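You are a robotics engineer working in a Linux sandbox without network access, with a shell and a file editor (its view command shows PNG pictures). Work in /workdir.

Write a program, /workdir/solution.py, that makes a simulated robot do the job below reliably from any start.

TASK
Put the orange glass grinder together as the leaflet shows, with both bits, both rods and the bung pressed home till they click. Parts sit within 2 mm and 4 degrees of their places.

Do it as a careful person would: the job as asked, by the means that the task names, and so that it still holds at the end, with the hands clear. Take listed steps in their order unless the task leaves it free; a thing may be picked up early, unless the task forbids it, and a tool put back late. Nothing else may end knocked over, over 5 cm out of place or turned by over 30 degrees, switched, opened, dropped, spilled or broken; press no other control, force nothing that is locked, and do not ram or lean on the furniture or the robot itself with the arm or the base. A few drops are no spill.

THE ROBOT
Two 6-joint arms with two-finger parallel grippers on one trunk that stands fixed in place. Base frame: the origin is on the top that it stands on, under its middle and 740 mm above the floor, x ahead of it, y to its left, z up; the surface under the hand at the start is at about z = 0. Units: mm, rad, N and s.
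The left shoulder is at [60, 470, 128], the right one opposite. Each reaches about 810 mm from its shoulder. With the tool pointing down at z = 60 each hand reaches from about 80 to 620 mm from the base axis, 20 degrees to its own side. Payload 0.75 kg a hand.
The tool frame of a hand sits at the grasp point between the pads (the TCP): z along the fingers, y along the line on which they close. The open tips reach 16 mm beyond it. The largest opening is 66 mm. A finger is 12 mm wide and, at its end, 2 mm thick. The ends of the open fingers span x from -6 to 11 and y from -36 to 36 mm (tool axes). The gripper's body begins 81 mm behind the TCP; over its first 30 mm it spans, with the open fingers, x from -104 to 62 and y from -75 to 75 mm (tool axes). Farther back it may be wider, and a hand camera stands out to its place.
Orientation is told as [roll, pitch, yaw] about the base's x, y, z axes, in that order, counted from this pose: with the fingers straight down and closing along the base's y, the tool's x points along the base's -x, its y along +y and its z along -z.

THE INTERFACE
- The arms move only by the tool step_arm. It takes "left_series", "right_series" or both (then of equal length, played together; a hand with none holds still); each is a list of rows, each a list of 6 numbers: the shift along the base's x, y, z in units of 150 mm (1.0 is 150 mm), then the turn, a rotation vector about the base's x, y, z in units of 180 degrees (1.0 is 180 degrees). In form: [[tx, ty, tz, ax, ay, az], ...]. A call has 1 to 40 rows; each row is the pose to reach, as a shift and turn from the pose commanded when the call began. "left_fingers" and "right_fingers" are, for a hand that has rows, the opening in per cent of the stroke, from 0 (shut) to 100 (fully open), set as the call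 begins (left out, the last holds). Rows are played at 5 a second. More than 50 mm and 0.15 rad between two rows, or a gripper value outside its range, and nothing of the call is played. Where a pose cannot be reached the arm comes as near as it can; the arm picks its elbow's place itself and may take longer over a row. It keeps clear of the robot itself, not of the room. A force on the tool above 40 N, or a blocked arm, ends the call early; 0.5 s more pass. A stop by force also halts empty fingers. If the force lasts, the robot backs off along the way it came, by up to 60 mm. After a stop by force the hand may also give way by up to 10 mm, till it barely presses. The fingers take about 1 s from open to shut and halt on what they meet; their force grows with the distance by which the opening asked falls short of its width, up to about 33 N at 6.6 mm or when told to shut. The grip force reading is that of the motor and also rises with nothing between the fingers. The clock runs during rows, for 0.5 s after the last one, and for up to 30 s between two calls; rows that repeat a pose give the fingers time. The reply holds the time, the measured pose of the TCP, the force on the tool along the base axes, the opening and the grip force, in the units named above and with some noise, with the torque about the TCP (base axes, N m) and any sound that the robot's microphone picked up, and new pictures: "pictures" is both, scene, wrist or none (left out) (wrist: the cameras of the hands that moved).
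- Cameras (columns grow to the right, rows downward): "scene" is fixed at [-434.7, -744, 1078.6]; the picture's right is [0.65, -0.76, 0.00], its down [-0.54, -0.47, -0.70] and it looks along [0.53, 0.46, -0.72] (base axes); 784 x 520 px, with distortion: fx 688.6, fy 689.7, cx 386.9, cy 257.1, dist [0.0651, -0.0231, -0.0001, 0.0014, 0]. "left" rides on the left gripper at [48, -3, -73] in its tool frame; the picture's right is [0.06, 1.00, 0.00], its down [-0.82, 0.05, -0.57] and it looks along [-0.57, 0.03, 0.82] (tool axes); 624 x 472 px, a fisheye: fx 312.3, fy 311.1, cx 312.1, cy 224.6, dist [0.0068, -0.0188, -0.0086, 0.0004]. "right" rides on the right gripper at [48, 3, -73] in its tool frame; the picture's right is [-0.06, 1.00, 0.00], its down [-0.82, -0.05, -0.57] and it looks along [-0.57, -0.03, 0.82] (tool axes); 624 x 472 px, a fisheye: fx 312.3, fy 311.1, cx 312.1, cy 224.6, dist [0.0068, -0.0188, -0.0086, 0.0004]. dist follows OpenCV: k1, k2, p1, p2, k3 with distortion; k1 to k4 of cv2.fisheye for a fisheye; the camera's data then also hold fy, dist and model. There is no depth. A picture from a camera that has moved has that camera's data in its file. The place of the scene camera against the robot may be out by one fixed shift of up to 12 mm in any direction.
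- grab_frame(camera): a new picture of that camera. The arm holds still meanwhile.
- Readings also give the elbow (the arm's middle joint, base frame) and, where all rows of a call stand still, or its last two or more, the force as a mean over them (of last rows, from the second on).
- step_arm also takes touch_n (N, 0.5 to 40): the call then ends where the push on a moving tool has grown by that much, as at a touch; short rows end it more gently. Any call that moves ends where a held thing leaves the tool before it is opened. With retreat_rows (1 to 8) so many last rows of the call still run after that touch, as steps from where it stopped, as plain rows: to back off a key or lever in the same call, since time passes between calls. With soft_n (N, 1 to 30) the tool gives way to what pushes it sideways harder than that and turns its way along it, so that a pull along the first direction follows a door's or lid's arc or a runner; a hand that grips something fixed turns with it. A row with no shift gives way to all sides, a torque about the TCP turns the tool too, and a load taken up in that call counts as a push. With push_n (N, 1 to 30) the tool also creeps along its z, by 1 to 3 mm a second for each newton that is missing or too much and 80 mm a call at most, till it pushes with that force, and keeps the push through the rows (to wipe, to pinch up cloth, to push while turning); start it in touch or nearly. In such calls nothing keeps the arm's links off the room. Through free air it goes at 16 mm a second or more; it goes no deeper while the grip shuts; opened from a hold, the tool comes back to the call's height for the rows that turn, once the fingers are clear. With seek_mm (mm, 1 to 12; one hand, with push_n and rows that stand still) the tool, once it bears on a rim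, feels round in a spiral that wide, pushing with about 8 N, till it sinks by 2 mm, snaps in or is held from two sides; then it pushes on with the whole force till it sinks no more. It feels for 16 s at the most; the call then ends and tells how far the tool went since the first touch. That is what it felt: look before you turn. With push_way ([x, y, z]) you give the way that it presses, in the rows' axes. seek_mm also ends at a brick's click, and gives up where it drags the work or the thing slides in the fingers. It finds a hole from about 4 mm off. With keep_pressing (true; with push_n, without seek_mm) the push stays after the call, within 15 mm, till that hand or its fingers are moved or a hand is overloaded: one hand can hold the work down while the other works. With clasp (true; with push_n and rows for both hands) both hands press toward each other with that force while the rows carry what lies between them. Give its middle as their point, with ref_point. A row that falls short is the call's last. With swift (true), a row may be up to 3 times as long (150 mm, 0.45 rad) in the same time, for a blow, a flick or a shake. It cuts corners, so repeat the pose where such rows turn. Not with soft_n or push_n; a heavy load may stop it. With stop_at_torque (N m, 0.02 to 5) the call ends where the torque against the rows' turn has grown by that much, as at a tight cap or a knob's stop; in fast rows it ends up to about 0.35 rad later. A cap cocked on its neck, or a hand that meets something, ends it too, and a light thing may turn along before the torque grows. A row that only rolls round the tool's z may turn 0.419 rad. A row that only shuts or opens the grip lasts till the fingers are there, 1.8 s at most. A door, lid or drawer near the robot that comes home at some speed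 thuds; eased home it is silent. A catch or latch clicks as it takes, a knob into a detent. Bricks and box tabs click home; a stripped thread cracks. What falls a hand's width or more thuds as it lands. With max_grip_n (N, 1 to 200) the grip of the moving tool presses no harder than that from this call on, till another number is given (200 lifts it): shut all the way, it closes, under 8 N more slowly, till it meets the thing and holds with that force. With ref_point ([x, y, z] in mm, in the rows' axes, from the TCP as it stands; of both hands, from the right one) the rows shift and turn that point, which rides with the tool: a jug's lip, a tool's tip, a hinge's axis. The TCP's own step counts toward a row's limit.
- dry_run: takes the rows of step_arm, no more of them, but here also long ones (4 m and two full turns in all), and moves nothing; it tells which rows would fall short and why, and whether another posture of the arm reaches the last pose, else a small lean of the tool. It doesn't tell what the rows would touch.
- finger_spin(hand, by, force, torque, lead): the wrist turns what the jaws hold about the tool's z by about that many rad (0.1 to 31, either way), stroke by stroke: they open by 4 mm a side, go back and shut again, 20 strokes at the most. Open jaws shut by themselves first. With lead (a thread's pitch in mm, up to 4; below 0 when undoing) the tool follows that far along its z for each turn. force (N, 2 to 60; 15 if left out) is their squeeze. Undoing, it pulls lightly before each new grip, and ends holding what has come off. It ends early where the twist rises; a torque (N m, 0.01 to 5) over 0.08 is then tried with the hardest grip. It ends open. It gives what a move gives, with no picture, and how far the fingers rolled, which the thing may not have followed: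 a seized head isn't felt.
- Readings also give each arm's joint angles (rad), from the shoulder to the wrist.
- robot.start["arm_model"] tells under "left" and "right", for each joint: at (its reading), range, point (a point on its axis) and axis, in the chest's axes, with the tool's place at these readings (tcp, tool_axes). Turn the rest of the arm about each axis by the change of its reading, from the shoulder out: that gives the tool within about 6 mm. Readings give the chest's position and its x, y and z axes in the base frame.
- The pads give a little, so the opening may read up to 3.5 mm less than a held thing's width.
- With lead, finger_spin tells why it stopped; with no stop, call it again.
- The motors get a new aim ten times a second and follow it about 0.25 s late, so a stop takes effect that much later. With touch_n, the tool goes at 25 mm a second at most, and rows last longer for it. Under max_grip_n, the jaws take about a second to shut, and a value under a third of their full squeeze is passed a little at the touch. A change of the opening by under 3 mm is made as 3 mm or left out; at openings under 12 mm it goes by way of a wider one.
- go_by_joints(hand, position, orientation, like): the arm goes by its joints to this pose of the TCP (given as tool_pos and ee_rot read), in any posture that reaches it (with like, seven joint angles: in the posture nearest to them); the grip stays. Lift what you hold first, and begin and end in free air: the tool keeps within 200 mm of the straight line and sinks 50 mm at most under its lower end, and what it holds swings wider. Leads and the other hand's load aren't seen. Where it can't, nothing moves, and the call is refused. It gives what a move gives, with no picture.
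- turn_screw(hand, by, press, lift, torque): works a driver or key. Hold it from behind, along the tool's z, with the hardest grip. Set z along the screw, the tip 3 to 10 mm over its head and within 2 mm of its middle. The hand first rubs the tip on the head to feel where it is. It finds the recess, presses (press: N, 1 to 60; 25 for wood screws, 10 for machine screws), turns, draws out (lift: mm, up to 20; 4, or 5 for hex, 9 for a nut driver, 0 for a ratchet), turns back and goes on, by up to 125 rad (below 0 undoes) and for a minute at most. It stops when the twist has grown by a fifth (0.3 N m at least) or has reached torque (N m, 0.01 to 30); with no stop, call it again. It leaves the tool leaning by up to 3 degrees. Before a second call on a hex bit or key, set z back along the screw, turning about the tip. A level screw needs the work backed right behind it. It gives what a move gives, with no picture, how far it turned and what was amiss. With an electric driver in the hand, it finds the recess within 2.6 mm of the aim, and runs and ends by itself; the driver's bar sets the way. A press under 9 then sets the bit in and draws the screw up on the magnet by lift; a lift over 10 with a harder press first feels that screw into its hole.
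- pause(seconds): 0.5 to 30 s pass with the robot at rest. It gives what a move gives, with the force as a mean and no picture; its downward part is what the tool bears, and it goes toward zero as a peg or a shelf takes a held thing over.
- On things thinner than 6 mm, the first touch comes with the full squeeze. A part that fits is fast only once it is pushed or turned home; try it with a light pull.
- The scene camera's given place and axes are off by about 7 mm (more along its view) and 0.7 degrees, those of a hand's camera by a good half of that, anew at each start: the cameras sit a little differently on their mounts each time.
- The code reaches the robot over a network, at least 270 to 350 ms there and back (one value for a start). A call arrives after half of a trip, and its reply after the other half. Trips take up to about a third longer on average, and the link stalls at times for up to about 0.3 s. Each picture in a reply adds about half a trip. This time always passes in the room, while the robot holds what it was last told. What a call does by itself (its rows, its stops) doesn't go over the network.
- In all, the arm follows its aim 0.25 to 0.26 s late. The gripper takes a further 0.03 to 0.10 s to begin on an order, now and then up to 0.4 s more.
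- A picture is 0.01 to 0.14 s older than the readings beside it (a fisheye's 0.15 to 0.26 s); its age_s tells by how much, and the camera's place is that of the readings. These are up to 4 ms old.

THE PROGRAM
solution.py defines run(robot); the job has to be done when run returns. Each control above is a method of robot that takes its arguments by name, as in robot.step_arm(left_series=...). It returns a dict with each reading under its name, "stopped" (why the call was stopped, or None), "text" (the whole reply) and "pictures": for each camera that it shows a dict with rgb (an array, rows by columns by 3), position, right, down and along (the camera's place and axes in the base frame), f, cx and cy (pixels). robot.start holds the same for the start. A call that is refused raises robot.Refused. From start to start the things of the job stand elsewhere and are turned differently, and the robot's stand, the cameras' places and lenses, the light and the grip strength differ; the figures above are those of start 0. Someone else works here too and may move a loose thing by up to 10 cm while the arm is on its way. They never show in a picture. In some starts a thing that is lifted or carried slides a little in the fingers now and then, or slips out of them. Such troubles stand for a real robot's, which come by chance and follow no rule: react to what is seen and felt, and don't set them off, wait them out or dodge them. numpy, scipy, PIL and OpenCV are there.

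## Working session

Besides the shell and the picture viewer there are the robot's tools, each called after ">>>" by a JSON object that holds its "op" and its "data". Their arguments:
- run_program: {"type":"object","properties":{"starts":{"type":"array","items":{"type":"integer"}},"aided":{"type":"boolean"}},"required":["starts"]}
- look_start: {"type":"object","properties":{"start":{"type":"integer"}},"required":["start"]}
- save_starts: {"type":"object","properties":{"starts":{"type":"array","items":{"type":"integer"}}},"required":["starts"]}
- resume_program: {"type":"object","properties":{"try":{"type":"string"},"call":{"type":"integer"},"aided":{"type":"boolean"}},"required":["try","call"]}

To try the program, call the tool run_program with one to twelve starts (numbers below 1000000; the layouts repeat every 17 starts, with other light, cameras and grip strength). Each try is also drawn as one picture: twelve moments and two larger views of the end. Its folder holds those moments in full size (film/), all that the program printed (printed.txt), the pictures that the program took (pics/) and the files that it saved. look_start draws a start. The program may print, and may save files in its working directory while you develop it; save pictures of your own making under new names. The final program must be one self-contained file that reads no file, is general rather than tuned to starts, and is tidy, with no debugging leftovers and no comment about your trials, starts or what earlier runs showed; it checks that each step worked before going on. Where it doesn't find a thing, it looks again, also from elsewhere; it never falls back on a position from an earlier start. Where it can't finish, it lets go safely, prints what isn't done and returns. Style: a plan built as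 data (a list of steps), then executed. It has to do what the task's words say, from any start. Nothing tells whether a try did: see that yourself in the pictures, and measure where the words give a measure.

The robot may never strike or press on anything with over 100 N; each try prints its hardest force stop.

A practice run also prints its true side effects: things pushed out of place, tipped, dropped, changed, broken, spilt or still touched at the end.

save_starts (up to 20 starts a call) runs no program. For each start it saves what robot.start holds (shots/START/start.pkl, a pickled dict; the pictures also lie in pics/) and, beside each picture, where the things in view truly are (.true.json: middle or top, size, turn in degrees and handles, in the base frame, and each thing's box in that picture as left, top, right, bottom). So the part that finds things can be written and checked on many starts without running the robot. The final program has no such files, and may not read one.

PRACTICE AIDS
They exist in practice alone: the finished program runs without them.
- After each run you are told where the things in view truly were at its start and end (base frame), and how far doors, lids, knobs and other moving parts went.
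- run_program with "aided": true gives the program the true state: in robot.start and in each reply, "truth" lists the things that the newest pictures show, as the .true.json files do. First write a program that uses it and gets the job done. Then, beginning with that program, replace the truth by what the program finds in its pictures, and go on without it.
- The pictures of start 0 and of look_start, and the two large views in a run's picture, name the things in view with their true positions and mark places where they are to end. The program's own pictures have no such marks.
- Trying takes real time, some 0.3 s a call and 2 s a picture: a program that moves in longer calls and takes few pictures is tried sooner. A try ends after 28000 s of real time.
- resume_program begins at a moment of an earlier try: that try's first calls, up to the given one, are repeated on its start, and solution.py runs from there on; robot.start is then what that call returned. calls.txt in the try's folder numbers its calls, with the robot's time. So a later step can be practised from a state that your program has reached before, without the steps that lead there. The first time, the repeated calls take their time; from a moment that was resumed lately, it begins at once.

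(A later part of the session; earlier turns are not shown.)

```bash
cd /workdir/dev && wc -l p??_*.py x_log.py && cat p00_head.py p10_shape.py p15_parts.py
```

```text
   70 p00_head.py
  151 p10_shape.py
  174 p15_parts.py
  259 p20_picture.py
   42 p30_hand.py
  156 p40_arm.py
  117 p50_belief.py
  201 p55_view.py
  102 p60_room.py
  203 p70_rig.py
   91 p75_grips.py
  137 p80_job.py
   33 x_log.py
 1736 total
import collections
import functools
import itertools

import cv2
import numpy as np
from scipy.ndimage import gaussian_filter1d
from scipy.spatial.transform import Rotation

DEG = np.pi / 180
EX, EY, EZ = np.eye(3)


# ------------------------------------------------------------------ geometry

def turn(vector):
    """Rotation matrix of a rotation vector."""
    return cv2.Rodrigues(np.asarray(vector, float))[0]


def frame(position=(0, 0, 0), rotation=None):
    T = np.eye(4)
    T[:3, 3] = position
    if rotation is not None:
        T[:3, :3] = rotation
    return T


def inverse(T):
    return frame(-T[:3, :3].T @ T[:3, 3], T[:3, :3].T)


def apply(T, points):
    return np.asarray(points, float) @ T[:3, :3].T + T[:3, 3]


def nudge(T, d):
    """T shifted by d[:3] and turned by d[3:], both in its own axes."""
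    return T @ frame(d[:3], turn(d[3:]))


def offset(A, B):
    """The d for which nudge(A, d) is B."""
    T = inverse(A) @ B
    return np.r_[T[:3, 3], Rotation.from_matrix(T[:3, :3]).as_rotvec()]


def skew(v):
    return np.array([[0, -v[2], v[1]], [v[2], 0, -v[0]], [-v[1], v[0], 0.0]])


def riding(T):
    """Matrix that turns a nudge of a frame into the nudge of a frame riding on it at T."""
    R = T[:3, :3].T
    return np.block([[R, -R @ skew(T[:3, 3])], [np.zeros((3, 3)), R]])


def unit(v):
    v = np.asarray(v, float)
    return v / np.maximum(np.linalg.norm(v, axis=-1, keepdims=True), 1e-12)


def angle_between(a, b):
    return float(np.arccos(np.clip(unit(a) @ unit(b), -1, 1)))


def spread(*sigmas):
    """Covariance of a pose from three sigmas in mm and three in degrees."""
    return np.diag(np.square(np.array(sigmas) * [1, 1, 1, DEG, DEG, DEG]))


# ------------------------------------------------------------------ shapes

# Colours of lit tops, by what factors they may look darker or lighter, and how much their tint varies.
COLOURS = dict(table=(75, 114, 110, 0.4, 1.5, 1), orange=(166, 90, 52, 0.35, 1.5, 1), white=(160, 160, 145, 0.48, 1.8, 1),
               black=(52, 53, 50, 0.0, 1.55, 1), grey=(100, 100, 90, 0.5, 2.5, 1), grit=(85, 90, 78, 0.4, 2.5, 1.1),
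               red=(124, 36, 29, 0.3, 1.7, 1.6), yellow=(161, 145, 47, 0.35, 1.6, 1.1), brass=(130, 103, 38, 0.45, 2, 1.6),
               olive=(52, 60, 22, 0.5, 2.6, 1.6), steel=(85, 90, 82, 0.4, 2.2, 1.2), wood=(136, 116, 82, 0.45, 1.6, 1),
               hole=(21, 20, 12, 0.0, 2.5, 2.5))
NAMES, DARK = list(COLOURS), 15.0
TONES = np.log(np.array([c[:3] for c in COLOURS.values()]) + DARK)


class Shape:
    """A rigid thing made of boxes and upright cylinders, with sample points on its edges."""

    def __init__(self, pitch):
        self.pitch = pitch
        self.boxes, self.posts, self.limbs, self.panes = [], [], [], []
        self.points, self.tangents, self.inward = np.zeros((3, 0, 3))
        self.trust = np.zeros(0)

    def edge(self, points, tangents, trust, inward=(0, 0, 0)):
        self.points = np.vstack([self.points, points])
        self.tangents = np.vstack([self.tangents, np.broadcast_to(tangents, points.shape)])
        self.inward = np.vstack([self.inward, np.broadcast_to(inward, points.shape)])
        self.trust = np.r_[self.trust, np.broadcast_to(trust, len(points))]

    def stations(self, length):
        n = max(1, int(length / self.pitch + 0.43))
        return (np.arange(n) + 0.5) / n

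    def line(self, a, b, trust=1.0):
        a, b = np.array(a, float), np.array(b, float)
        self.edge(a + np.outer(self.stations(np.linalg.norm(b - a)), b - a), unit(b - a), trust)

    def ring(self, x, y, z, r, trust=1.0):
        a = 2 * np.pi * self.stations(2 * np.pi * r * max(1, self.pitch / 1.5))
        c, s = np.cos(a), np.sin(a)
        self.edge(np.c_[x + r * c, y + r * s, z + 0 * a], np.c_[-s, c, 0 * a], trust)

    def box(self, xs, ys, zs, colour, trust=1.0, foot=0.0):
        xs, ys = sorted(xs), sorted(ys)
        self.boxes.append(np.r_[xs[0], ys[0], zs[0], xs[1], ys[1], zs[1], NAMES.index(colour)])
        corners = [(xs[0], ys[0]), (xs[1], ys[0]), (xs[1], ys[1]), (xs[0], ys[1])]
        for a, b in zip(corners, corners[1:] + corners[:1]):
            if trust:
                self.line(a + (zs[1],), b + (zs[1],), trust)
                self.line(a + (zs[0],), a + (zs[1],), trust)
            if foot:
                self.line(a + (zs[0],), b + (zs[0],), foot)

    def post(self, x, y, r, zs, colour, trust=1.0, foot=0.0, side=None):
        self.posts.append(np.r_[x, y, r, zs, NAMES.index(colour)])
        side = trust if side is None else side
        if trust:
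            self.ring(x, y, zs[1], r, trust)
        if foot:
            self.ring(x, y, zs[0], r, foot)
        if side:
            for s in self.stations((zs[1] - zs[0]) * max(1, self.pitch / 1.5)):
                self.limbs.append((x, y, zs[0] + s * (zs[1] - zs[0]), r, side))

    def hole(self, x, y, r, z, colour="hole", trust=1.0):
        self.post(x, y, r, (z - 0.3, z + 0.01), colour, trust, side=0)

    def spot(self, x, y, z, half, trust):
        """A dark square printed on a light top."""
        for way in (EX, EY, -EX, -EY):
            self.edge(np.array([[x, y, z]]) + half * way, np.cross(EZ, way), trust, -way)

    def take_in(self, other, shift):
        """Adds another shape, shifted."""
        x, y, z = shift
        self.boxes += [b + [x, y, z, x, y, z, 0] for b in other.boxes]
        self.posts += [p + [x, y, 0, z, z, 0] for p in other.posts]
        self.limbs += [np.add(limb, [x, y, z, 0, 0]) for limb in other.limbs]
        self.edge(other.points + shift, other.tangents, other.trust, other.inward)

    def samples(self, eye):
        """Edge points as seen from eye: places, tangents, the way into printed squares, weights."""
        points, tangents, inward, trust = [self.points], [self.tangents], [self.inward], [self.trust]
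        if self.limbs:
            limbs = np.array(self.limbs)
            to_eye = eye[:2] - limbs[:, :2]
            ratio = limbs[:, 3] / np.maximum(np.linalg.norm(to_eye, axis=1), 1e-6)
            for sign in (1, -1):
                a = np.arctan2(to_eye[:, 1], to_eye[:, 0]) + sign * np.arccos(np.minimum(ratio, 1))
                points.append(limbs[:, :3] + limbs[:, 3:4] * np.c_[np.cos(a), np.sin(a), 0 * a])
                tangents.append(np.tile(EZ, (len(a), 1)))
                inward.append(np.zeros((len(a), 3)))
                trust.append(limbs[:, 4] * (ratio < 0.6))
        return [np.concatenate(v) for v in (points, tangents, inward, trust)]

    def bounds(self):
        """The lowest and the highest corner of a box round the thing."""
        corners = [b[i:i + 3] for b in self.boxes + self.panes for i in (0, 3)]
        corners += [np.r_[p[:2] + sign * p[2], p[4 if sign > 0 else 3]] for p in self.posts for sign in (-1, 1)]
        return np.min(corners or self.points, 0), np.max(corners or self.points, 0)

    def distance(self, points):
        """How far the points lie outside the thing."""
        best = np.full(len(points), np.inf)
        gaps = [np.maximum(b[:3] - points, points - b[3:6]) for b in self.boxes + self.panes]
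        gaps += [np.c_[np.hypot(*(points[:, :2] - p[:2]).T) - p[2], np.maximum(p[3] - points[:, 2], points[:, 2] - p[4])]
                 for p in self.posts]
        for gap in gaps:
            best = np.minimum(best, np.linalg.norm(np.maximum(gap, 0), axis=1) + np.minimum(gap.max(1), 0))
        return best

    def cast(self, eye, rays, shrink=0.0):
        """First hits of rays from eye: distances, normals, colour numbers."""
        n = len(rays)
        rays = np.where(np.abs(rays) < 1e-9, 1e-9, rays)
        best, normal, colour = np.full(n, np.inf), np.zeros((n, 3)), np.zeros(n, int)
        for b in self.boxes:
            t0, t1 = (b[:3] + shrink - eye) / rays, (b[3:6] - shrink - eye) / rays
            near = np.minimum(t0, t1)
            t = near.max(1)
            hit = (t < np.maximum(t0, t1).min(1)) & (t > 0) & (t < best)
            best[hit], colour[hit] = t[hit], b[6]
            normal[hit] = -np.sign(rays[hit]) * (near[hit] == t[hit, None])
        flat = np.sum(rays[:, :2] ** 2, 1)
        for p in self.posts:
            o = eye[:2] - p[:2]
            mid = -(rays[:, :2] @ o) / flat
            square = mid ** 2 - (o @ o - (p[2] - shrink) ** 2) / flat
            half = np.sqrt(np.maximum(square, 0))
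            t0, t1 = (p[3] + shrink - eye[2]) / rays[:, 2], (p[4] - shrink - eye[2]) / rays[:, 2]
            t = np.maximum(mid - half, np.minimum(t0, t1))
            hit = (square > 0) & (t < np.minimum(mid + half, np.maximum(t0, t1))) & (t > 0) & (t < best)
            best[hit], colour[hit] = t[hit], p[5]
            wall = np.c_[(o + t[hit, None] * rays[hit, :2]) / p[2], np.zeros(hit.sum())]
            normal[hit] = np.where((t == mid - half)[hit, None], wall, -np.sign(rays[hit, 2:]) * EZ)
        return best, normal, colour


def cast_all(bodies, rays, shrink=0.0):
    """First hits of camera rays on (shape, pose in the camera) pairs; a miss has the table's colour."""
    n = len(rays)
    best, normal, colour = np.full(n, np.inf), np.zeros((n, 3)), np.zeros(n, int)
    for shape, T in bodies:
        low, high = shape.bounds
        middle = apply(T, (low + high) / 2)
        near = np.flatnonzero(middle @ middle - np.maximum(rays @ middle, 0) ** 2 < np.sum((high - low + 2 - 2 * shrink) ** 2) / 4)
        if len(near):
            t, normals, colours = shape.cast(inverse(T)[:3, 3], rays[near] @ T[:3, :3], shrink)
            hit = t < best[near]
            best[near[hit]], normal[near[hit]], colour[near[hit]] = t[hit], normals[hit] @ T[:3, :3].T, colours[hit]
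    return best, normal, colour


# ------------------------------------------------------------------ the things of the job

TOP, STAND_TOP = 72.0, 18.0  # heights of the motor base's top and of the stand
LEDGE, PLATE = 19.0, 6.6  # height of the pan's ledges, thickness of the grid
SHAFT, SOCKET_X, SOCKET_Y = (0, 5), 60, 78


def base_shape():
    s = Shape(4.0)
    s.box((-84.7, 84.7), (-94.8, 94.8), (5, TOP), "orange", foot=0.3)
    for k in (1, -1):
        s.box((k * 69, k * 75.8), (-30, 0), (TOP, TOP + 5.9), "orange", foot=0.5)
        s.box((-15, 15), (k * 69 - 15, k * 75.8 - 15), (TOP, TOP + 5.9), "orange", foot=0.5)
        s.hole(k * SOCKET_X, SOCKET_Y, 5.65, TOP)
    s.post(*SHAFT, 5.95, (TOP, TOP + 21.5), "steel", foot=0.5)
    s.post(*SHAFT, 4, (TOP, TOP + 52.5), "steel", trust=0.3, side=1)
    return s


def pan_shape():
    s = Shape(3.0)
    s.box((-67.9, 67.9), (-67.9, 67.9), (0, 3.6), "black", trust=0, foot=0.3)
    for k in (1, -1):
        s.box((k * 65.15, k * 67.9), (-67.9, 67.9), (0, 25.3), "black")
        s.box((-67.9, 67.9), (k * 65.15, k * 67.9), (0, 25.3), "black")
        s.box((k * 59.3, k * 65.15), (-65.15, 65.15), (3.6, LEDGE - 0.5), "black", foot=0.5)
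        s.line((-65, k * 65.15, 3.6), (65, k * 65.15, 3.6), 0.5)
    s.post(0, 20, 9.4, (3.6, 16), "black", foot=0.5)
    s.hole(0, 20, 7.1, 16)
    return s


def grid_shape():
    s = Shape(3.0)
    s.box((-64.2, 64.2), (-64.2, 9.4), (0, PLATE), "white", foot=0.3)
    s.box((-64.2, 64.2), (44.6, 64.2), (0, PLATE), "white", foot=0.3)
    for k in (1, -1):
        s.box((k * 10.6, k * 64.2), (9.4, 30.4), (0, PLATE), "white", foot=0.3)
        s.box((k * 13.6, k * 64.2), (30.4, 44.6), (0, PLATE), "white", foot=0.3)
        s.box((k * 59.6, k * 62.8), (-44.8, 44.8), (PLATE, 22.5), "white")
    s.hole(36, -40, 5.95, PLATE)
    for i, j in itertools.product(range(-6, 7), repeat=2):
        if not (abs(i) <= 1 <= j <= 5 or abs(i) == 2 and 3 <= j <= 5 or 3 <= i <= 5 and -5 <= j <= -4):
            s.spot(9 * i, 9 * j, PLATE + 0.18, 2.95, 0.5)
    return s


def sponge_shape():
    s = Shape(1.5)
    s.box((-12, 12), (-5.2, 5.2), (0, 46), "yellow", trust=0.5, foot=0.5)
    s.box((-13, 13), (-6.5, 6.5), (1.5, 44.5), "yellow", foot=1)
    return s


def bung_shape():
    s = Shape(1.5)
    s.post(0, 0, 4.2, (0, 1.2), "red", trust=0, foot=0.3)
    s.post(0, 0, 5.4, (1.2, 7), "red", trust=0, foot=0.5, side=0.5)
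    s.post(0, 0, 11, (7, 17.4), "red", foot=1)
    s.post(0, 0, 9.7, (17.4, 19), "red", trust=0.5, side=0)
    return s


def large_bit_shape():
    s = Shape(1.5)
    s.post(0, 0, 9.45, (0, 2), "olive", trust=0.3, foot=1, side=1)
    s.post(0, 0, 9.45, (2, 16.8), "grit")
    s.post(0, 0, 9.45, (16.8, 21.98), "olive", trust=0, side=1)
    s.hole(0, 0, 9.45, 21.98, "brass")
    s.hole(0, 0, 4.3, 22)
    return s


def small_bit_shape():
    s = Shape(1.5)
    s.post(0, 0, 7.05, (0, 14), "olive", trust=0, foot=1, side=1)
    s.hole(0, 0, 7.05, 14, "brass")
    s.post(0, 0, 2.9, (15.9, 28.6), "grit", foot=0.5)
    return s


def rod_shape():
    s = Shape(1.5)
    s.post(0, 0, 5, (1.5, 14), "steel", trust=0, foot=0.3, side=1)
    s.post(0, 0, 3.5, (0, 1.5), "steel", trust=0, foot=0.3)
    s.post(0, 0, 7.95, (14, 24), "black", foot=1)
    s.post(0, 0, 4.97, (24, 71.5), "steel", trust=0, foot=0.5, side=1)
    s.post(0, 0, 3.3, (71.5, 75), "steel", trust=0.5, side=0)
    return s


def shield_shape():
    s = Shape(2.0)
    for k in (1, -1):
        s.post(k * SOCKET_X, 0, 8.8, (0, 32), "black", foot=1)
        s.hole(k * SOCKET_X, 0, 5.6, 32, trust=0.3)
    s.box((-51.9, 51.9), (-2.5, 2.5), (95, 102), "black", foot=1)
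    s.panes.append(np.array([-52, -2, 0, 52, 2, 96]))
    return s


def stand_shape(*load):
    s = Shape(3.0)
    for shape, shift in load:
        s.take_in(shape, shift)
    s.box((-169.6, 169.6), (-29.8, 29.8), (0, STAND_TOP - 0.4), "wood", foot=0.3)
    for x in (40, 90, 140):
        s.hole(x, 0, 5.9, STAND_TOP - 0.3)
    for x in (-140, -20):
        s.post(x, 0, 4.5, (STAND_TOP, 32), "wood", trust=0.3)
    return s


def leaflet_shape():
    """The sheet and its prop, in the axes of the leaning sheet."""
    s = Shape(8.0)
    s.box((-210, 210), (-0.5, 0), (0, 297), "white", trust=0)
    s.line((-210, -0.5, 0), (210, -0.5, 0))
    for x in (-210, 210):
        s.line((x, -0.5, 0), (x, -0.5, 110))
    s.box((71.5, 132), (-0.6, -0.5), (10.5, 77.5), "orange", trust=1, foot=1)
    s.box((78, 126), (-0.7, -0.6), (14, 62), "grey", trust=0)
    s.panes.append(np.array([-210, 0, -90, 210, 170, 297]))
    return s


def fixed_shape():
    """The robot's mast and the feet of its arms."""
    s = Shape(50)
    s.post(0, 0, 60, (0, 70), "black", trust=0)
    s.post(0, 0, 40, (0, 1000), "black", trust=0)
    for side in (1, -1):
        s.post(60, side * 470, 115, (0, 30), "black", trust=0)
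        s.post(60, side * 470, 70, (0, 165), "black", trust=0)
    return s


def resting(shape, axis, angle):
    """The pose in which the shape lies on a level top when tipped by that many degrees."""
    R = turn(axis * angle * DEG)
    return frame((0, 0, -min(shape.points @ R[2])), R)


class Kind:
    """What is known of a thing: its shape, its telling colours, how often it repeats round its
    axis (0 if round), and the ways in which it can lie besides standing upright."""

    def __init__(self, shape, colours, repeats, tipped=(), upright=np.eye(4)):
        self.shape, self.colours, self.repeats = shape, colours, repeats
        self.rests = [upright] + [resting(shape, axis, angle) for axis, angle in tipped]
        self.middle, self.size = np.mean(shape.bounds, 0), np.ptp(shape.bounds, axis=0)


YELLOWS = ["yellow", "brass", "olive"]
ROD = Kind(rod_shape(), ["steel", "black"], 0, [(EX, 93.5)])
KINDS = {
    "base": Kind(base_shape(), ["orange"], 1),
    "stand": Kind(stand_shape(), ["wood"], 1),
    "pan": Kind(pan_shape(), ["black"], 1),
    "grid": Kind(grid_shape(), ["white"], 1),
    "leaflet": Kind(leaflet_shape(), ["white"], 1, upright=frame((0, 0, 10), turn(-31 * DEG * EX))),
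    "shield": Kind(shield_shape(), ["black"], 2, [(EX, 94)]),
    "sponge": Kind(sponge_shape(), YELLOWS, 2, [(EX, 90), (EY, 90)]),
    "large bit": Kind(large_bit_shape(), YELLOWS, 0, [(EX, 90), (EX, 180)]),
    "small bit": Kind(small_bit_shape(), YELLOWS, 0, [(EX, 90)]),
    "bung": Kind(bung_shape(), ["red"], 0, [(EX, 46), (EX, 90), (EX, 180)]),
    "first rod": ROD,
    "second rod": ROD,
}
ON_STAND = {"first rod": (90, 0, 4), "second rod": (40, 0, 4), "shield": (-80, 0, STAND_TOP)}
LOADED_STAND = stand_shape(*[(KINDS[name].shape, shift) for name, shift in ON_STAND.items()])
FIXED = fixed_shape()
```

```bash
cd /workdir/dev && cat p20_picture.py p30_hand.py
```

```text
# ------------------------------------------------------------------ pictures


class Picture:
    """One camera picture with its lens; `clear` marks the pixels that show the room."""

    def __init__(self, data, gain=1.0):
        self.rgb = (np.asarray(data["rgb"]) * np.float32(gain)).astype(np.float32)
        self.maps = {}
        self.focal = np.array([data["f"], data.get("fy", data["f"])])
        self.centre = np.array([data["cx"], data["cy"]])
        self.dist = np.array(data.get("dist", [0, 0, 0, 0, 0]), float)
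        self.fisheye = data.get("model") == "fisheye"
        axes = np.array([data["right"], data["down"], data["along"]], float).T
        self.read = frame(data["position"], Rotation.from_matrix(axes).as_matrix())
        rows, columns = self.rgb.shape[:2]
        self.clear = np.zeros((rows, columns), np.uint8)
        self.clear[3:-3, 3:-3] = 1
        if self.fisheye:
            v, u = np.mgrid[:rows, :columns]
            self.clear[np.hypot(u - self.centre[0], v - self.centre[1]) > 0.98 * self.focal[0]] = 0

    def bend(self, t):
        k, s = self.dist, t * t
        if self.fisheye:
            return t * (1 + s * (k[0] + s * (k[1] + s * (k[2] + s * k[3]))))
        return t * (1 + s * (k[0] + s * k[1]))

    def project(self, P):
        r = np.maximum(np.hypot(P[..., 0], P[..., 1]), 1e-9)
        t = np.minimum(np.arctan2(r, P[..., 2]), 1.5 if self.fisheye else 0.9)
        return P[..., :2] * (self.bend(t if self.fisheye else np.tan(t)) / r)[..., None] * self.focal + self.centre

    def rays(self, pixels):
        m = (np.asarray(pixels, float) - self.centre) / self.focal
        r = np.maximum(np.linalg.norm(m, axis=-1, keepdims=True), 1e-9)
        t = np.minimum(r, 1.4)
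        for _ in range(6):
            t = np.minimum(t + r - self.bend(t), 1.5)
        t = t if self.fisheye else np.arctan(t)
        return np.concatenate([m / r * np.sin(t), np.cos(t)], -1)

    def cells(self, pixels):
        rows, columns = self.clear.shape
        return np.clip(pixels[..., 1] + 0.5, 0, rows - 1).astype(int), np.clip(pixels[..., 0] + 0.5, 0, columns - 1).astype(int)

    def shows(self, pixels):
        return self.clear[self.cells(pixels)] > 0

    def likeness(self, colour):
        """How much each pixel looks like that colour, from 0 to 1."""
        if colour not in self.maps:
            *rgb, darkest, lightest, play = COLOURS[colour]
            seen = cv2.GaussianBlur(self.rgb, (3, 3), 0.7)
            level = np.clip(seen @ np.ones(3, np.float32) / sum(rgb), darkest, lightest)
            miss = np.log((seen + DARK) / (level[..., None] * np.float32(rgb) + DARK))
            redder, yellower = 1 / 0.15 / play, 1 / 0.2 / play
            miss = np.square(miss @ np.float32([[redder, 0, 2], [-redder, yellower, 2], [0, -yellower, 2]])) @ np.ones(3, np.float32)
            self.maps[colour] = 1 / (1 + miss ** 2)
        return self.maps[colour]

    def colours(self, pixels):
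        pixels = pixels.astype(np.float32)
        return cv2.remap(self.rgb, pixels[..., 0], pixels[..., 1], cv2.INTER_CUBIC, borderMode=cv2.BORDER_REPLICATE)


class Outline:
    """The edges of a body that a picture should show, and the edges found near them."""

    WEIGH = np.eye(3) - 0.4 / 3

    def __init__(self, picture, shape, T, others, up):
        self.picture = picture
        points, tangents, inward, trust = shape.samples(inverse(T)[:3, 3])
        P = apply(T, points)
        pixels = picture.project(P)
        along = (picture.project(P + 0.1 * tangents @ T[:3, :3].T) - pixels) / 0.1
        normals = unit(along) @ np.array([[0, 1], [-1, 0]])
        index = np.flatnonzero((trust > 0) & picture.shows(pixels))
        bodies = [(shape, T)] + others
        depth = cast_all(bodies, unit(P[index]), 0.2)[0]
        index = index[depth > np.linalg.norm(P[index], axis=1) - 0.3]
        sides = []
        for sign in (-1, 1):
            t, normal, colour = cast_all(bodies, picture.rays(pixels[index] + sign * 1.3 * normals[index]))
            shade = np.where(np.isinf(t), 0, np.log(0.6 + 0.4 * np.clip(normal @ up, -0.3, 1)))
            sides.append((np.minimum(t, 1e4), TONES[colour] + shade[:, None]))
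        change = sides[1][1] - sides[0][1]
        into = picture.project(P[index] + inward[index] @ T[:3, :3].T) - pixels[index]
        into = np.sum(into * normals[index], 1)
        printed = np.any(inward[index] != 0, axis=1)
        change[printed] = np.outer(np.sign(into[printed]), TONES[NAMES.index("grey")] - TONES[NAMES.index("white")])
        change = change @ self.WEIGH
        size = np.linalg.norm(change, axis=1)
        apart = np.abs(sides[1][0] - sides[0][0]) > 0.03 * sides[0][0]
        keep = np.where(printed, np.abs(into) > 0.6, (size > 0.08) | apart)
        self.index = index = index[keep]
        self.points, self.normals, self.pixels = points[index], normals[index], pixels[index]
        self.way = unit(change[keep]) * (size[keep] > 0.08)[:, None]
        self.size = size[keep]
        length = np.linalg.norm(along[index], axis=1) * min(shape.pitch, 3.0)
        self.weight = trust[index] * np.minimum(1, length / 4) * np.clip(self.size / 0.4, 0.3, 1)
        self.slopes = self.derivative(T)

    def derivative(self, T):
        """Pixels that each point moves across its edge for a nudge of the body."""
        P = apply(T, self.points)
        moves = [self.picture.project(P + 0.05 * T[:3, k]) - self.picture.project(P - 0.05 * T[:3, k]) for k in range(3)]
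        shift = np.stack([np.sum(m * self.normals, 1) for m in moves], 1) / 0.1
        return np.c_[shift, np.cross(self.points, shift)]

    def search(self, reach, count=4):
        """Keeps the best edges within reach pixels of each point: their offsets and strengths."""
        steps = np.arange(-np.ceil(reach) - 3, np.ceil(reach) + 3.1, 0.5)
        spots = self.pixels[:, None] + steps[:, None] * self.normals[:, None]
        along = (self.normals @ np.array([[0, -1], [1, 0]]))[:, None]
        profile = sum(self.picture.colours(spots + k * along) for k in (-1.1, 0, 1.1)) / 3
        slope = gaussian_filter1d(profile, 1.3, axis=1, order=1) * 2
        level = np.maximum(gaussian_filter1d(profile, 4, axis=1), 0) + DARK
        relative = (slope / level) @ self.WEIGH
        signed = np.einsum("nsc,nc->ns", relative, self.way)
        whole = np.linalg.norm(relative, axis=2)
        strength = np.maximum(signed, 0) / np.maximum(whole, 1e-6)
        strength = np.where(self.size[:, None] > 0.08, 0.25 + 0.75 * strength ** 2, 0.6)
        strength *= whole ** 2 / (whole ** 2 + (0.025 + 0.04 * self.size[:, None]) ** 2)
        sharp = np.linalg.norm(gaussian_filter1d((np.maximum(profile, 0) / 100) ** 2, 1.3, axis=1, order=1), axis=2)
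        a, b, c = sharp[:, :-2], sharp[:, 1:-1], sharp[:, 2:]
        peak = (b > a) & (b >= c) & self.picture.shows(spots[:, 1:-1]) & (np.abs(steps[1:-1]) <= reach)
        where = steps[1:-1] + 0.25 * (a - c) / np.minimum(a - 2 * b + c, -1e-9)
        strength = strength[:, 1:-1] * peak
        best = np.argsort(-strength, axis=1)[:, :count]
        self.found = np.take_along_axis(where, best, 1)
        self.strength = np.take_along_axis(strength, best, 1)

    def match(self, moved, sigma):
        """For points moved by so many pixels: the gap to the best edge, and how well it agrees."""
        gaps = self.found - moved[..., None]
        merit = self.strength * np.exp(-0.5 * (gaps / sigma) ** 2)
        best = merit.argmax(-1)[..., None]
        return np.take_along_axis(gaps, best, -1)[..., 0], np.take_along_axis(merit, best, -1)[..., 0]


class Fit:
    """A body's pose in the camera, fitted to a picture from a guess with that covariance.

    `info` and `pull` are the normal equations of the picture alone, for a nudge of `pose`;
    `score` is the share of the expected edges that was found, `support` their amount.
    """

    NOISE = 0.55

    def __init__(self, picture, shape, guess, covariance, others=(), up=-EZ, slack=None, seed=0):
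        self.pose, self.score, self.support = guess, 0.0, 0.0
        self.info, self.pull = np.zeros((6, 6)), np.zeros(6)
        prior = np.linalg.inv(covariance)
        for stage, sigma in enumerate((1.6, 1.1, 0.7, 0.6)):
            self.outline = o = Outline(picture, shape, self.pose, list(others), up)
            if o.weight.sum() < 4:
                self.score = self.support = 0.0
                return
            d = np.zeros(6)
            if stage == 0:
                if slack:
                    covariance = np.linalg.inv(prior + o.slopes.T @ o.slopes / (len(o.slopes) * slack ** 2) * 3)
                doubt = np.sqrt(np.percentile(np.einsum("ni,ij,nj->n", o.slopes, covariance, o.slopes), 85))
                o.search(np.clip(3 * doubt, 4, 45), 4 if doubt < 4 else 7)
                d = self.explore(o, covariance, doubt, np.random.default_rng(seed))
            else:
                o.search(6 if stage == 1 else 3, 3)
            gone = offset(guess, self.pose)
            for _ in range(6):
                gap, merit = o.match(o.slopes @ d, sigma)
                weighted = o.slopes.T * (o.weight * merit / self.NOISE ** 2)
                self.info, self.pull = weighted @ o.slopes, weighted @ gap
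                step = np.linalg.solve(self.info + prior, self.pull - prior @ (gone + d))
                d, self.pull = d + step, self.pull - self.info @ step
            self.pose = nudge(self.pose, d)
        self.gap, self.merit = o.match(o.slopes @ d, 0.9)
        self.support = float(o.weight @ self.merit)
        self.score = self.support / o.weight.sum()

    @staticmethod
    def explore(o, covariance, doubt, rng):
        """The best nudge among many drawn from the covariance and then drawn closer together."""
        if doubt < 0.8:
            return np.zeros(6)
        pick = rng.permutation(len(o.weight))[:260]
        slopes, weight = o.slopes[pick], o.weight[pick] / o.weight[pick].sum()
        grid = np.arange(-60, 60.1, 0.5)
        gaps = o.found[pick, None] - grid[:, None]
        root = np.linalg.cholesky(covariance)
        draws = 1.3 * rng.standard_normal((2500 if doubt > 2.5 else 500, 6))
        draws[0] = 0
        sigma, scatter = max(1.5, 0.3 * doubt), 0.5
        for stage in range(7):
            table = np.max(o.strength[pick, None] * np.exp(-0.5 * (gaps / sigma) ** 2), axis=2)
            cells = np.clip(np.rint(draws @ (slopes @ root).T * 2 + 120), 0, 240).astype(int)
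            value = table[np.arange(len(pick)), cells] @ weight - 0.002 * np.sum(draws ** 2, 1)
            best = draws[np.argsort(-value)[:max(4, 40 >> stage // 2)]]
            draws = np.vstack([best, np.repeat(best, 800 // len(best), 0)])
            draws[len(best):] += scatter * rng.standard_normal((len(draws) - len(best), 6)) * rng.random((len(draws) - len(best), 1))
            sigma, scatter = max(1.1, 0.75 * sigma), 0.7 * scatter
        return root @ best[0]



class Patch:
    """Points on a body with their colours, and points just beside it that should lack these colours."""

    SPOTS = np.sin(np.random.default_rng(0).uniform(-1.9, 1.9, (420, 3)))

    def __init__(self, picture, shape, T, others=()):
        self.picture, self.pose = picture, T
        low, high = shape.bounds
        rim = np.clip(0.05 * max(high - low), 2.5, 12)
        rays = unit(apply(T, (low + high) / 2 + self.SPOTS * ((high - low) / 2 + rim)))
        depth, _, colour = cast_all([(shape, T)], rays)
        beside = np.isinf(depth)
        depth = np.where(beside, cast_all([(shape, T)], rays, -rim)[0], depth)
        behind, _, backdrop = cast_all(others, rays)
        self.own = [NAMES[i] for i in np.unique(colour[~beside]) if np.mean(colour[~beside] == i) > 0.12]
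        keep = np.isfinite(depth) & (depth < behind + rim * beside)
        keep &= ~beside | ~np.isin(backdrop, [NAMES.index(c) for c in self.own])
        self.share = np.sum(keep & ~beside) / max(1, np.sum(~beside))
        self.points = apply(inverse(T), rays[keep] * depth[keep, None])
        self.colour = np.where(beside, -1, colour)[keep]
        self.colour[(self.points[:, 2] > 130) & beside[keep]] = -2

    def judge(self, nudges):
        """For each nudge: its merit, how well the colours agree, and the share of the body in view."""
        R = self.pose[:3, :3] @ Rotation.from_rotvec(nudges[:, 3:]).as_matrix()
        P = self.points @ R.transpose(0, 2, 1) + apply(self.pose, nudges[:, :3])[:, None]
        v, u = self.picture.cells(self.picture.project(P.astype(np.float32)))
        shown, fits = self.picture.clear[v, u], np.zeros(u.shape)
        inside, beside = self.colour >= 0, self.colour == -1
        for i in np.unique(self.colour[inside]):
            fits[:, self.colour == i] = self.picture.likeness(NAMES[i])[v[:, self.colour == i], u[:, self.colour == i]]
        for colour in self.own:
            fits[:, beside] = np.maximum(fits[:, beside], self.picture.likeness(colour)[v[:, beside], u[:, beside]])
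        good, bad = (fits * shown) @ inside, (fits * shown) @ beside
        merit = (good - 0.45 * (shown @ inside.astype(float))) / (1 + inside.sum()) - 0.5 * bad / (1 + beside.sum())
        agreement = good / (1 + shown @ inside.astype(float)) * (1 - bad / (1 + shown @ beside.astype(float)))
        return merit, agreement, self.share * (shown @ inside.astype(float)) / (1 + inside.sum())

    def rate(self):
        return [float(v[0]) for v in self.judge(np.zeros((1, 6)))]

    def search(self, covariance, rounds=6):
        """The pose of most merit among many drawn from the covariance and then drawn closer together."""
        rng, root = np.random.default_rng(0), np.linalg.cholesky(covariance)
        draws, scatter = 1.3 * rng.standard_normal((300, 6)), 0.6
        draws[0] = 0
        for _ in range(rounds):
            value = self.judge(draws @ root.T)[0] - 0.002 * np.sum(draws ** 2, 1)
            best = draws[np.argsort(-value)[:6]]
            draws = np.vstack([best, np.repeat(best, 18, 0) + scatter * rng.standard_normal((108, 6)) * rng.random((108, 1))])
            scatter *= 0.65
        return nudge(self.pose, root @ best[0])

# ------------------------------------------------------------------ the hand as its camera sees it

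PAD = frame((2.5, 0, 11))  # the spot between the pads that takes hold of a thing, in the tool
# Corners of a finger in tool axes, y counted from the pad: tip (two), back, far edge, knuckle, root.
TIP_NEAR, TIP_FAR, BACK, FAR = (8.04, 0.24, 17.05), (-2.0, -0.2, 15.86), (15.86, 20.33, -25), (-25.55, 6.46, -48)
KNUCKLE = [(17.5, 26, -35), (28, 24, -48), (25.5, 27, -55), (17, 30, -73), (10, 30, -90), (-35, 6, -85), (-29, 7, -56)]


def finger_points(corners, side, opening):
    return (np.array(corners, float) + [0, opening / 2, 0]) * [1, side, 1]


def finger_shape(opening):
    shape = Shape(1.0)
    for side in (1, -1):
        for a, b, start, end, n, inward in ((TIP_NEAR, TIP_FAR, 0.2, 0.8, 5, side * EY), (TIP_NEAR, BACK, 0.08, 0.8, 30, -EX),
                                            (TIP_FAR, FAR, 0.04, 0.85, 40, side * EY)):
            a, b = finger_points([a, b], side, opening)
            shape.edge(a + np.outer(np.linspace(start, end, n), b - a), unit(b - a), 1.0, inward)
    return shape


def camera_mount(pictures, side, opening):
    """Where the camera truly sits on the tool, from where its pictures show the fingers."""
    axes = [[0.06 * side, -0.8167, -0.574], [0.9982, 0.049 * side, 0.0344 * side], [0, -0.575, 0.8181]]
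    drawn = frame((47.6, -3 * side, -73.1), Rotation.from_matrix(axes).as_matrix())
    fits = [Fit(picture, finger_shape(opening), inverse(drawn), spread(3, 3, 5, 0.25, 0.25, 0.25), seed=seed)
            for picture in pictures for seed in range(3)]
    return inverse(max(fits, key=lambda fit: fit.score).pose)


def mask_fingers(picture, mount, opening):
    """Takes the fingers and the gripper's body out of the picture's clear area."""
    covered = np.zeros_like(picture.clear)
    for side in (1, -1):
        corners = finger_points([FAR, TIP_FAR, TIP_NEAR, BACK] + KNUCKLE + [FAR], side, opening)
        path = np.concatenate([np.linspace(a, b, 8) for a, b in zip(corners, corners[1:])])
        cv2.fillPoly(covered, [np.rint(picture.project(apply(inverse(mount), path))).astype(np.int32)], 1)
    covered[425:] = 1
    picture.clear[cv2.dilate(covered, cv2.getStructuringElement(cv2.MORPH_ELLIPSE, (7, 7))) > 0] = 0
```

```bash
cd /workdir/dev && cat p40_arm.py p50_belief.py
```

```text
# ------------------------------------------------------------------ the arms

UPPER_ARM, FOREARM, HAND = np.array([59.55, 0, 300.0]), 300.0, 199.75
TOOL_AXES = np.array([[0, 0, 1], [0, 1, 0], [-1, 0, 0.0]])
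LOW = np.array([-3.05, -1.81, -1.33, -3.05, 0.0, -3.05])
HIGH = np.array([3.05, 1.22, 1.53, 3.05, 2.19, 3.05])
MM_PER_RAD = np.array([450, 500, 400, 200, 200, 100.0])
DOWN = np.diag([-1.0, 1, -1])


def about(axis, angles):
    """Rotation matrices about the x, y or z axis (0, 1, 2) for an array of angles."""
    R = np.zeros(np.shape(angles) + (3, 3))
    i, j = (axis + 1) % 3, (axis + 2) % 3
    R[..., axis, axis] = 1
    R[..., i, i] = R[..., j, j] = np.cos(angles)
    R[..., j, i] = np.sin(angles)
    R[..., i, j] = -np.sin(angles)
    return R


def links(q):
    """Elbow, wrist and tool frame, counted from the shoulder, for one or many sets of joint angles."""
    upper = about(2, q[..., 0]) @ about(1, q[..., 1])
    lower = upper @ about(1, q[..., 2])
    hand = lower @ about(0, q[..., 3]) @ about(1, q[..., 4]) @ about(0, q[..., 5])
    elbow = upper @ UPPER_ARM
    wrist = elbow + FOREARM * lower[..., 0]
    T = np.zeros(q.shape[:-1] + (4, 4))
    T[..., :3, :3], T[..., :3, 3], T[..., 3, 3] = hand @ TOOL_AXES, wrist + HAND * hand[..., 0], 1
    return elbow, wrist, T


def forward(q):
    return links(q)[2]


def backward(T):
    """Joint angles for tool frames counted from the shoulder; out of reach, the arm is stretched."""
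    wrist = T[..., :3, 3] - HAND * T[..., :3, 2]
    far, upper = np.linalg.norm(wrist, axis=-1), np.linalg.norm(UPPER_ARM)
    rise = np.arcsin(wrist[..., 2] / far)
    at_shoulder = np.arccos(np.clip((upper ** 2 + far ** 2 - FOREARM ** 2) / (2 * upper * far), -1, 1))
    at_wrist = np.arccos(np.clip((FOREARM ** 2 + far ** 2 - upper ** 2) / (2 * FOREARM * far), -1, 1))
    waist = np.arctan2(wrist[..., 1], wrist[..., 0])
    shoulder = np.arctan2(UPPER_ARM[2], UPPER_ARM[0]) - rise - at_shoulder
    R = about(1, rise - at_wrist) @ about(2, -waist) @ T[..., :3, :3] @ TOOL_AXES.T
    return np.stack([waist, shoulder, at_wrist - rise - shoulder, np.arctan2(R[..., 1, 0], -R[..., 2, 0]),
                     np.arccos(np.clip(R[..., 0, 0], -1, 1)), np.arctan2(R[..., 0, 1], R[..., 0, 2])], -1)


def jacobian(q):
    """The nudge of the tool for a turn of each joint."""
    T = inverse(forward(q)) @ forward(q + 1e-6 * np.eye(6))
    return np.c_[T[:, :3, 3], T[:, 2, 1], T[:, 0, 2], T[:, 1, 0]].T / 1e-6


def over(waist, reach, height, lean=0):
    """Joint angles with the tool at that reach and height, leaning outward by so many degrees."""
    return backward(frame(rotation=turn(EZ * waist * DEG)) @ frame((reach, 0, height - 128), turn(-EY * lean * DEG) @ DOWN))


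def dead_band(q):
    """How far each joint sags from its aim, and by how much more the aim must lead it before it turns."""
    reach = np.hypot(*links(q)[1][:2])
    return np.array([0, 0.053 * reach, 6.5, 0, 0, 0]) * 1e-3, np.array([3, 6 + 0.032 * reach, 3, 3.5, 4.5, 3.5]) * 1e-3


class Arm:
    """One arm in its own joint angles: where they are and what they are told."""

    WORTH_TURNING_BACK = np.array([1, 5, 3, 2, 2, 2]) * 1e-3

    def __init__(self, robot, name):
        self.robot, self.name = robot, name
        self.side = 1 if name == "left" else -1
        self.shoulder = frame(np.add(robot.start["arm_model"][name]["point"][1], robot.start["chest position"]))
        self.bias, self.clicks = np.zeros(6), 0
        self.read(robot.start)
        self.lose_aim()

    def read(self, reply):
        self.reply = reply
        rotation = Rotation.from_euler("xyz", reply[self.name + "_ee_rot"]).as_matrix() @ DOWN
        self.joints = backward(inverse(self.shoulder) @ frame(reply[self.name + "_tool_pos"], rotation))
        self.opening = reply[self.name + "_grip_width"]
        self.force = np.array(reply[self.name + "_force"])
        self.clicks += "click" in reply.get("text", "")

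    def lose_aim(self):
        """After the robot has moved the aim by itself, it can only be guessed."""
        self.aim, self.aim_known = self.joints - dead_band(self.joints)[0] + self.bias, False

    def regain_aim(self):
        """In free air: sets the aim outright to where the arm stands."""
        if not self.aim_known:
            self.bias = np.zeros(6)
            self.lose_aim()
            T = self.shoulder @ forward(self.aim)
            try:
                self.read(self.robot.go_by_joints(hand=self.name, position=T[:3, 3].tolist(), like=list(self.reply[self.name + "_joint angles"]),
                                                  orientation=Rotation.from_matrix(T[:3, :3] @ DOWN).as_euler("xyz").tolist()))
                self.aim_known = True
            except self.robot.Refused:
                pass

    def lead(self, path):
        """Aims that take the joints along the path in spite of their friction, and which way each is driven last."""
        aims, anchor, aim, driven = [], self.joints, self.aim, np.zeros(6)
        for q in path:
            sag, play = dead_band(q)
            way = np.sign(q - anchor)
            back = way * (aim - anchor + sag - self.bias) < 0
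            moved = np.abs(q - anchor) > np.where(back, self.WORTH_TURNING_BACK, 0.0007)
            aim = np.where(moved, q - sag + self.bias + way * play, aim)
            anchor, driven = np.where(moved, q, anchor), np.where(moved, way, driven)
            aims.append(aim)
        return np.array(aims), driven

    def send(self, aims, opening=None, **options):
        """Plays the aims, with rows put in where they lie too far apart; tells why it stopped early."""
        rows = [self.aim]
        for aim in aims:
            d = offset(forward(rows[-1]), forward(aim))
            n = int(max(np.linalg.norm(d[:3]) / 46, np.linalg.norm(d[3:]) / 0.14)) + 1
            rows += list(np.linspace(rows[-1], aim, n + 1)[1:])
        rows = np.array(rows[1:])
        if opening is not None:
            options[self.name + "_fingers"] = float(np.clip(opening / 0.66, 0, 100))
        while len(rows):
            start, T = forward(self.aim), forward(rows[:40])
            turns = Rotation.from_matrix(T[:, :3, :3] @ start[:3, :3].T).as_rotvec()
            n = int(np.argmax(np.r_[np.linalg.norm(turns, axis=1), 4] > 2.9))
            series = np.c_[(T[:, :3, 3] - start[:3, 3]) / 150, turns / np.pi][:n]
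            self.read(self.robot.step_arm(**{self.name + "_series": series.tolist()}, **options))
            self.aim, rows = rows[n - 1], rows[n:]
            astray = np.abs(self.aim - self.joints).max() > 0.16
            if self.reply["stopped"] or astray or "push_n" in options:
                self.lose_aim()
                return self.reply["stopped"] or (None if "push_n" in options else "the arm fell short of its way")
        return None

    def follow(self, path, **options):
        """Moves through free air along the path of joint angles, and learns from where the joints come to rest."""
        before = self.joints
        aims, driven = self.lead(path)
        stopped = self.send(np.vstack([aims, aims[-1], aims[-1]]), **options)
        if not stopped:
            sag, play = dead_band(self.joints)
            miss = self.aim - self.joints + sag - driven * play - self.bias
            turned = (driven != 0) & (np.abs(self.joints - before) > 0.004)
            stuck = (driven != 0) & (miss * driven > 0)
            self.bias += np.where(turned | stuck, [0.4, 0.8, 0.6, 0.4, 0.4, 0.4] * miss, 0)
        return stopped


# ------------------------------------------------------------------ where things are

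class Belief:
    """A tree of frames with one joint covariance (a Kalman filter): arms, cameras and things.

    An arm's true tool is its foot, then its joints with their fixed errors, then a small bend
    that changes with posture.
    """

    BEND = spread(0.8, 0.8, 0.8, 0.2, 0.2, 0.2)

    def __init__(self, arms):
        self.pose, self.parent, self.slot, self.P = {}, {}, {}, np.zeros((0, 0))
        self.errors, self.joints = {}, {}
        for arm in arms:
            self.errors[arm.name + " joints"], self.joints[arm.name + " joints"] = np.zeros(6), arm.joints
            self.place(arm.name + " foot", arm.shoulder, None, spread(2, 2, 2, 0.4, 0.4, 0.4))
            self.place(arm.name + " joints", np.eye(4), arm.name + " foot", np.diag(np.square(np.array([1.2, 0.7, 0.7, 3, 1.8, 2]) * DEG)))
            self.place(arm.name, np.eye(4), arm.name + " joints", self.BEND)

    def place(self, name, pose, parent, covariance):
        """Puts a frame at a pose on its parent and forgets what was known of it."""
        if name not in self.slot:
            self.slot[name] = slice(len(self.P), len(self.P) + 6)
            self.P = np.pad(self.P, (0, 6))
        s = self.slot[name]
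        self.pose[name], self.parent[name] = pose, parent
        self.P[s], self.P[:, s] = 0, 0
        self.P[s, s] = covariance

    def things(self):
        return [name for name in KINDS if name in self.pose]

    def rides(self, name, on):
        parent = self.parent[name]
        return parent is not None and (parent == on or self.rides(parent, on))

    def loosen(self, name, covariance, axes=None):
        """Allows for an unseen move; the covariance is in the axes of that pose in the frame."""
        A = np.eye(6) if axes is None else riding(inverse(axes))
        self.P[self.slot[name], self.slot[name]] += A @ covariance @ A.T

    def track(self, arm):
        """Takes over the arm's joint readings."""
        key, s = arm.name + " joints", self.slot[arm.name]
        keep = np.exp(-np.linalg.norm(arm.joints - self.joints[key]) / 1.5)
        self.joints[key] = arm.joints
        self.pose[arm.name] = nudge(np.eye(4), keep * offset(np.eye(4), self.pose[arm.name]))
        self.P[s] *= keep
        self.P[:, s] *= keep
        self.P[s, s] += (1.01 - keep ** 2) * self.BEND

    def chain(self, name):
        if name is None:
            return np.eye(4), np.zeros((6, len(self.P)))
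        T, J = self.chain(self.parent[name])
        step, own = self.pose[name], np.eye(6)
        if name in self.errors:
            q = self.joints[name] + self.errors[name]
            step, own = forward(q), jacobian(q)
        J = riding(step) @ J
        J[:, self.slot[name]] += own
        return T @ step, J

    def relation(self, name, seen_from):
        (A, JA), (B, JB) = self.chain(seen_from), self.chain(name)
        T = inverse(A) @ B
        return T, JB - riding(T) @ JA

    def where(self, name, seen_from=None):
        return self.relation(name, seen_from)[0]

    def doubt(self, name, seen_from=None):
        H = self.relation(name, seen_from)[1]
        return H @ self.P @ H.T

    def hang(self, name, parent):
        """From now on the frame rides on another parent."""
        T, H = self.relation(name, parent)
        F = np.eye(len(self.P))
        F[self.slot[name]] = H
        self.pose[name], self.parent[name], self.P = T, parent, F @ self.P @ F.T

    def observe(self, name, seen_from, pose, info, pull=np.zeros(6), blur=np.zeros((6, 6))):
        """Takes in a measured pose with its normal equations; blur is an error that they leave out."""
        done = np.zeros(len(self.P))
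        for _ in range(2):
            T, H = self.relation(name, seen_from)
            gain = self.P @ H.T @ np.linalg.inv(np.eye(6) + info @ (H @ self.P @ H.T + blur))
            change = gain @ (info @ (offset(T, pose) + H @ done) + pull) - done
            done += change
            for key, s in self.slot.items():
                if key in self.errors:
                    self.errors[key] = self.errors[key] + change[s]
                else:
                    self.pose[key] = nudge(self.pose[key], change[s])
        self.P -= gain @ info @ H @ self.P
        self.P = (self.P + self.P.T) / 2

    def surprise(self, name, seen_from, pose, info, pull, blur):
        """Chi-square of such a measurement against what is believed."""
        T, H = self.relation(name, seen_from)
        noise = np.linalg.inv(info + np.linalg.inv(spread(50, 50, 50, 60, 60, 60)))
        miss = offset(T, pose) + noise @ pull
        return float(miss @ np.linalg.solve(H @ self.P @ H.T + blur + noise, miss))

    def joints_for(self, hand, tools):
        """The joint readings that put the true tool at these poses."""
        return backward(inverse(self.pose[hand + " foot"]) @ tools @ inverse(self.pose[hand])) - self.errors[hand + " joints"]

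    def links_at(self, hand, q):
        """The true elbow, wrist and tool for joint readings."""
        foot = self.pose[hand + " foot"]
        elbow, wrist, T = links(q + self.errors[hand + " joints"])
        return apply(foot, elbow), apply(foot, wrist), foot @ T @ self.pose[hand]
```

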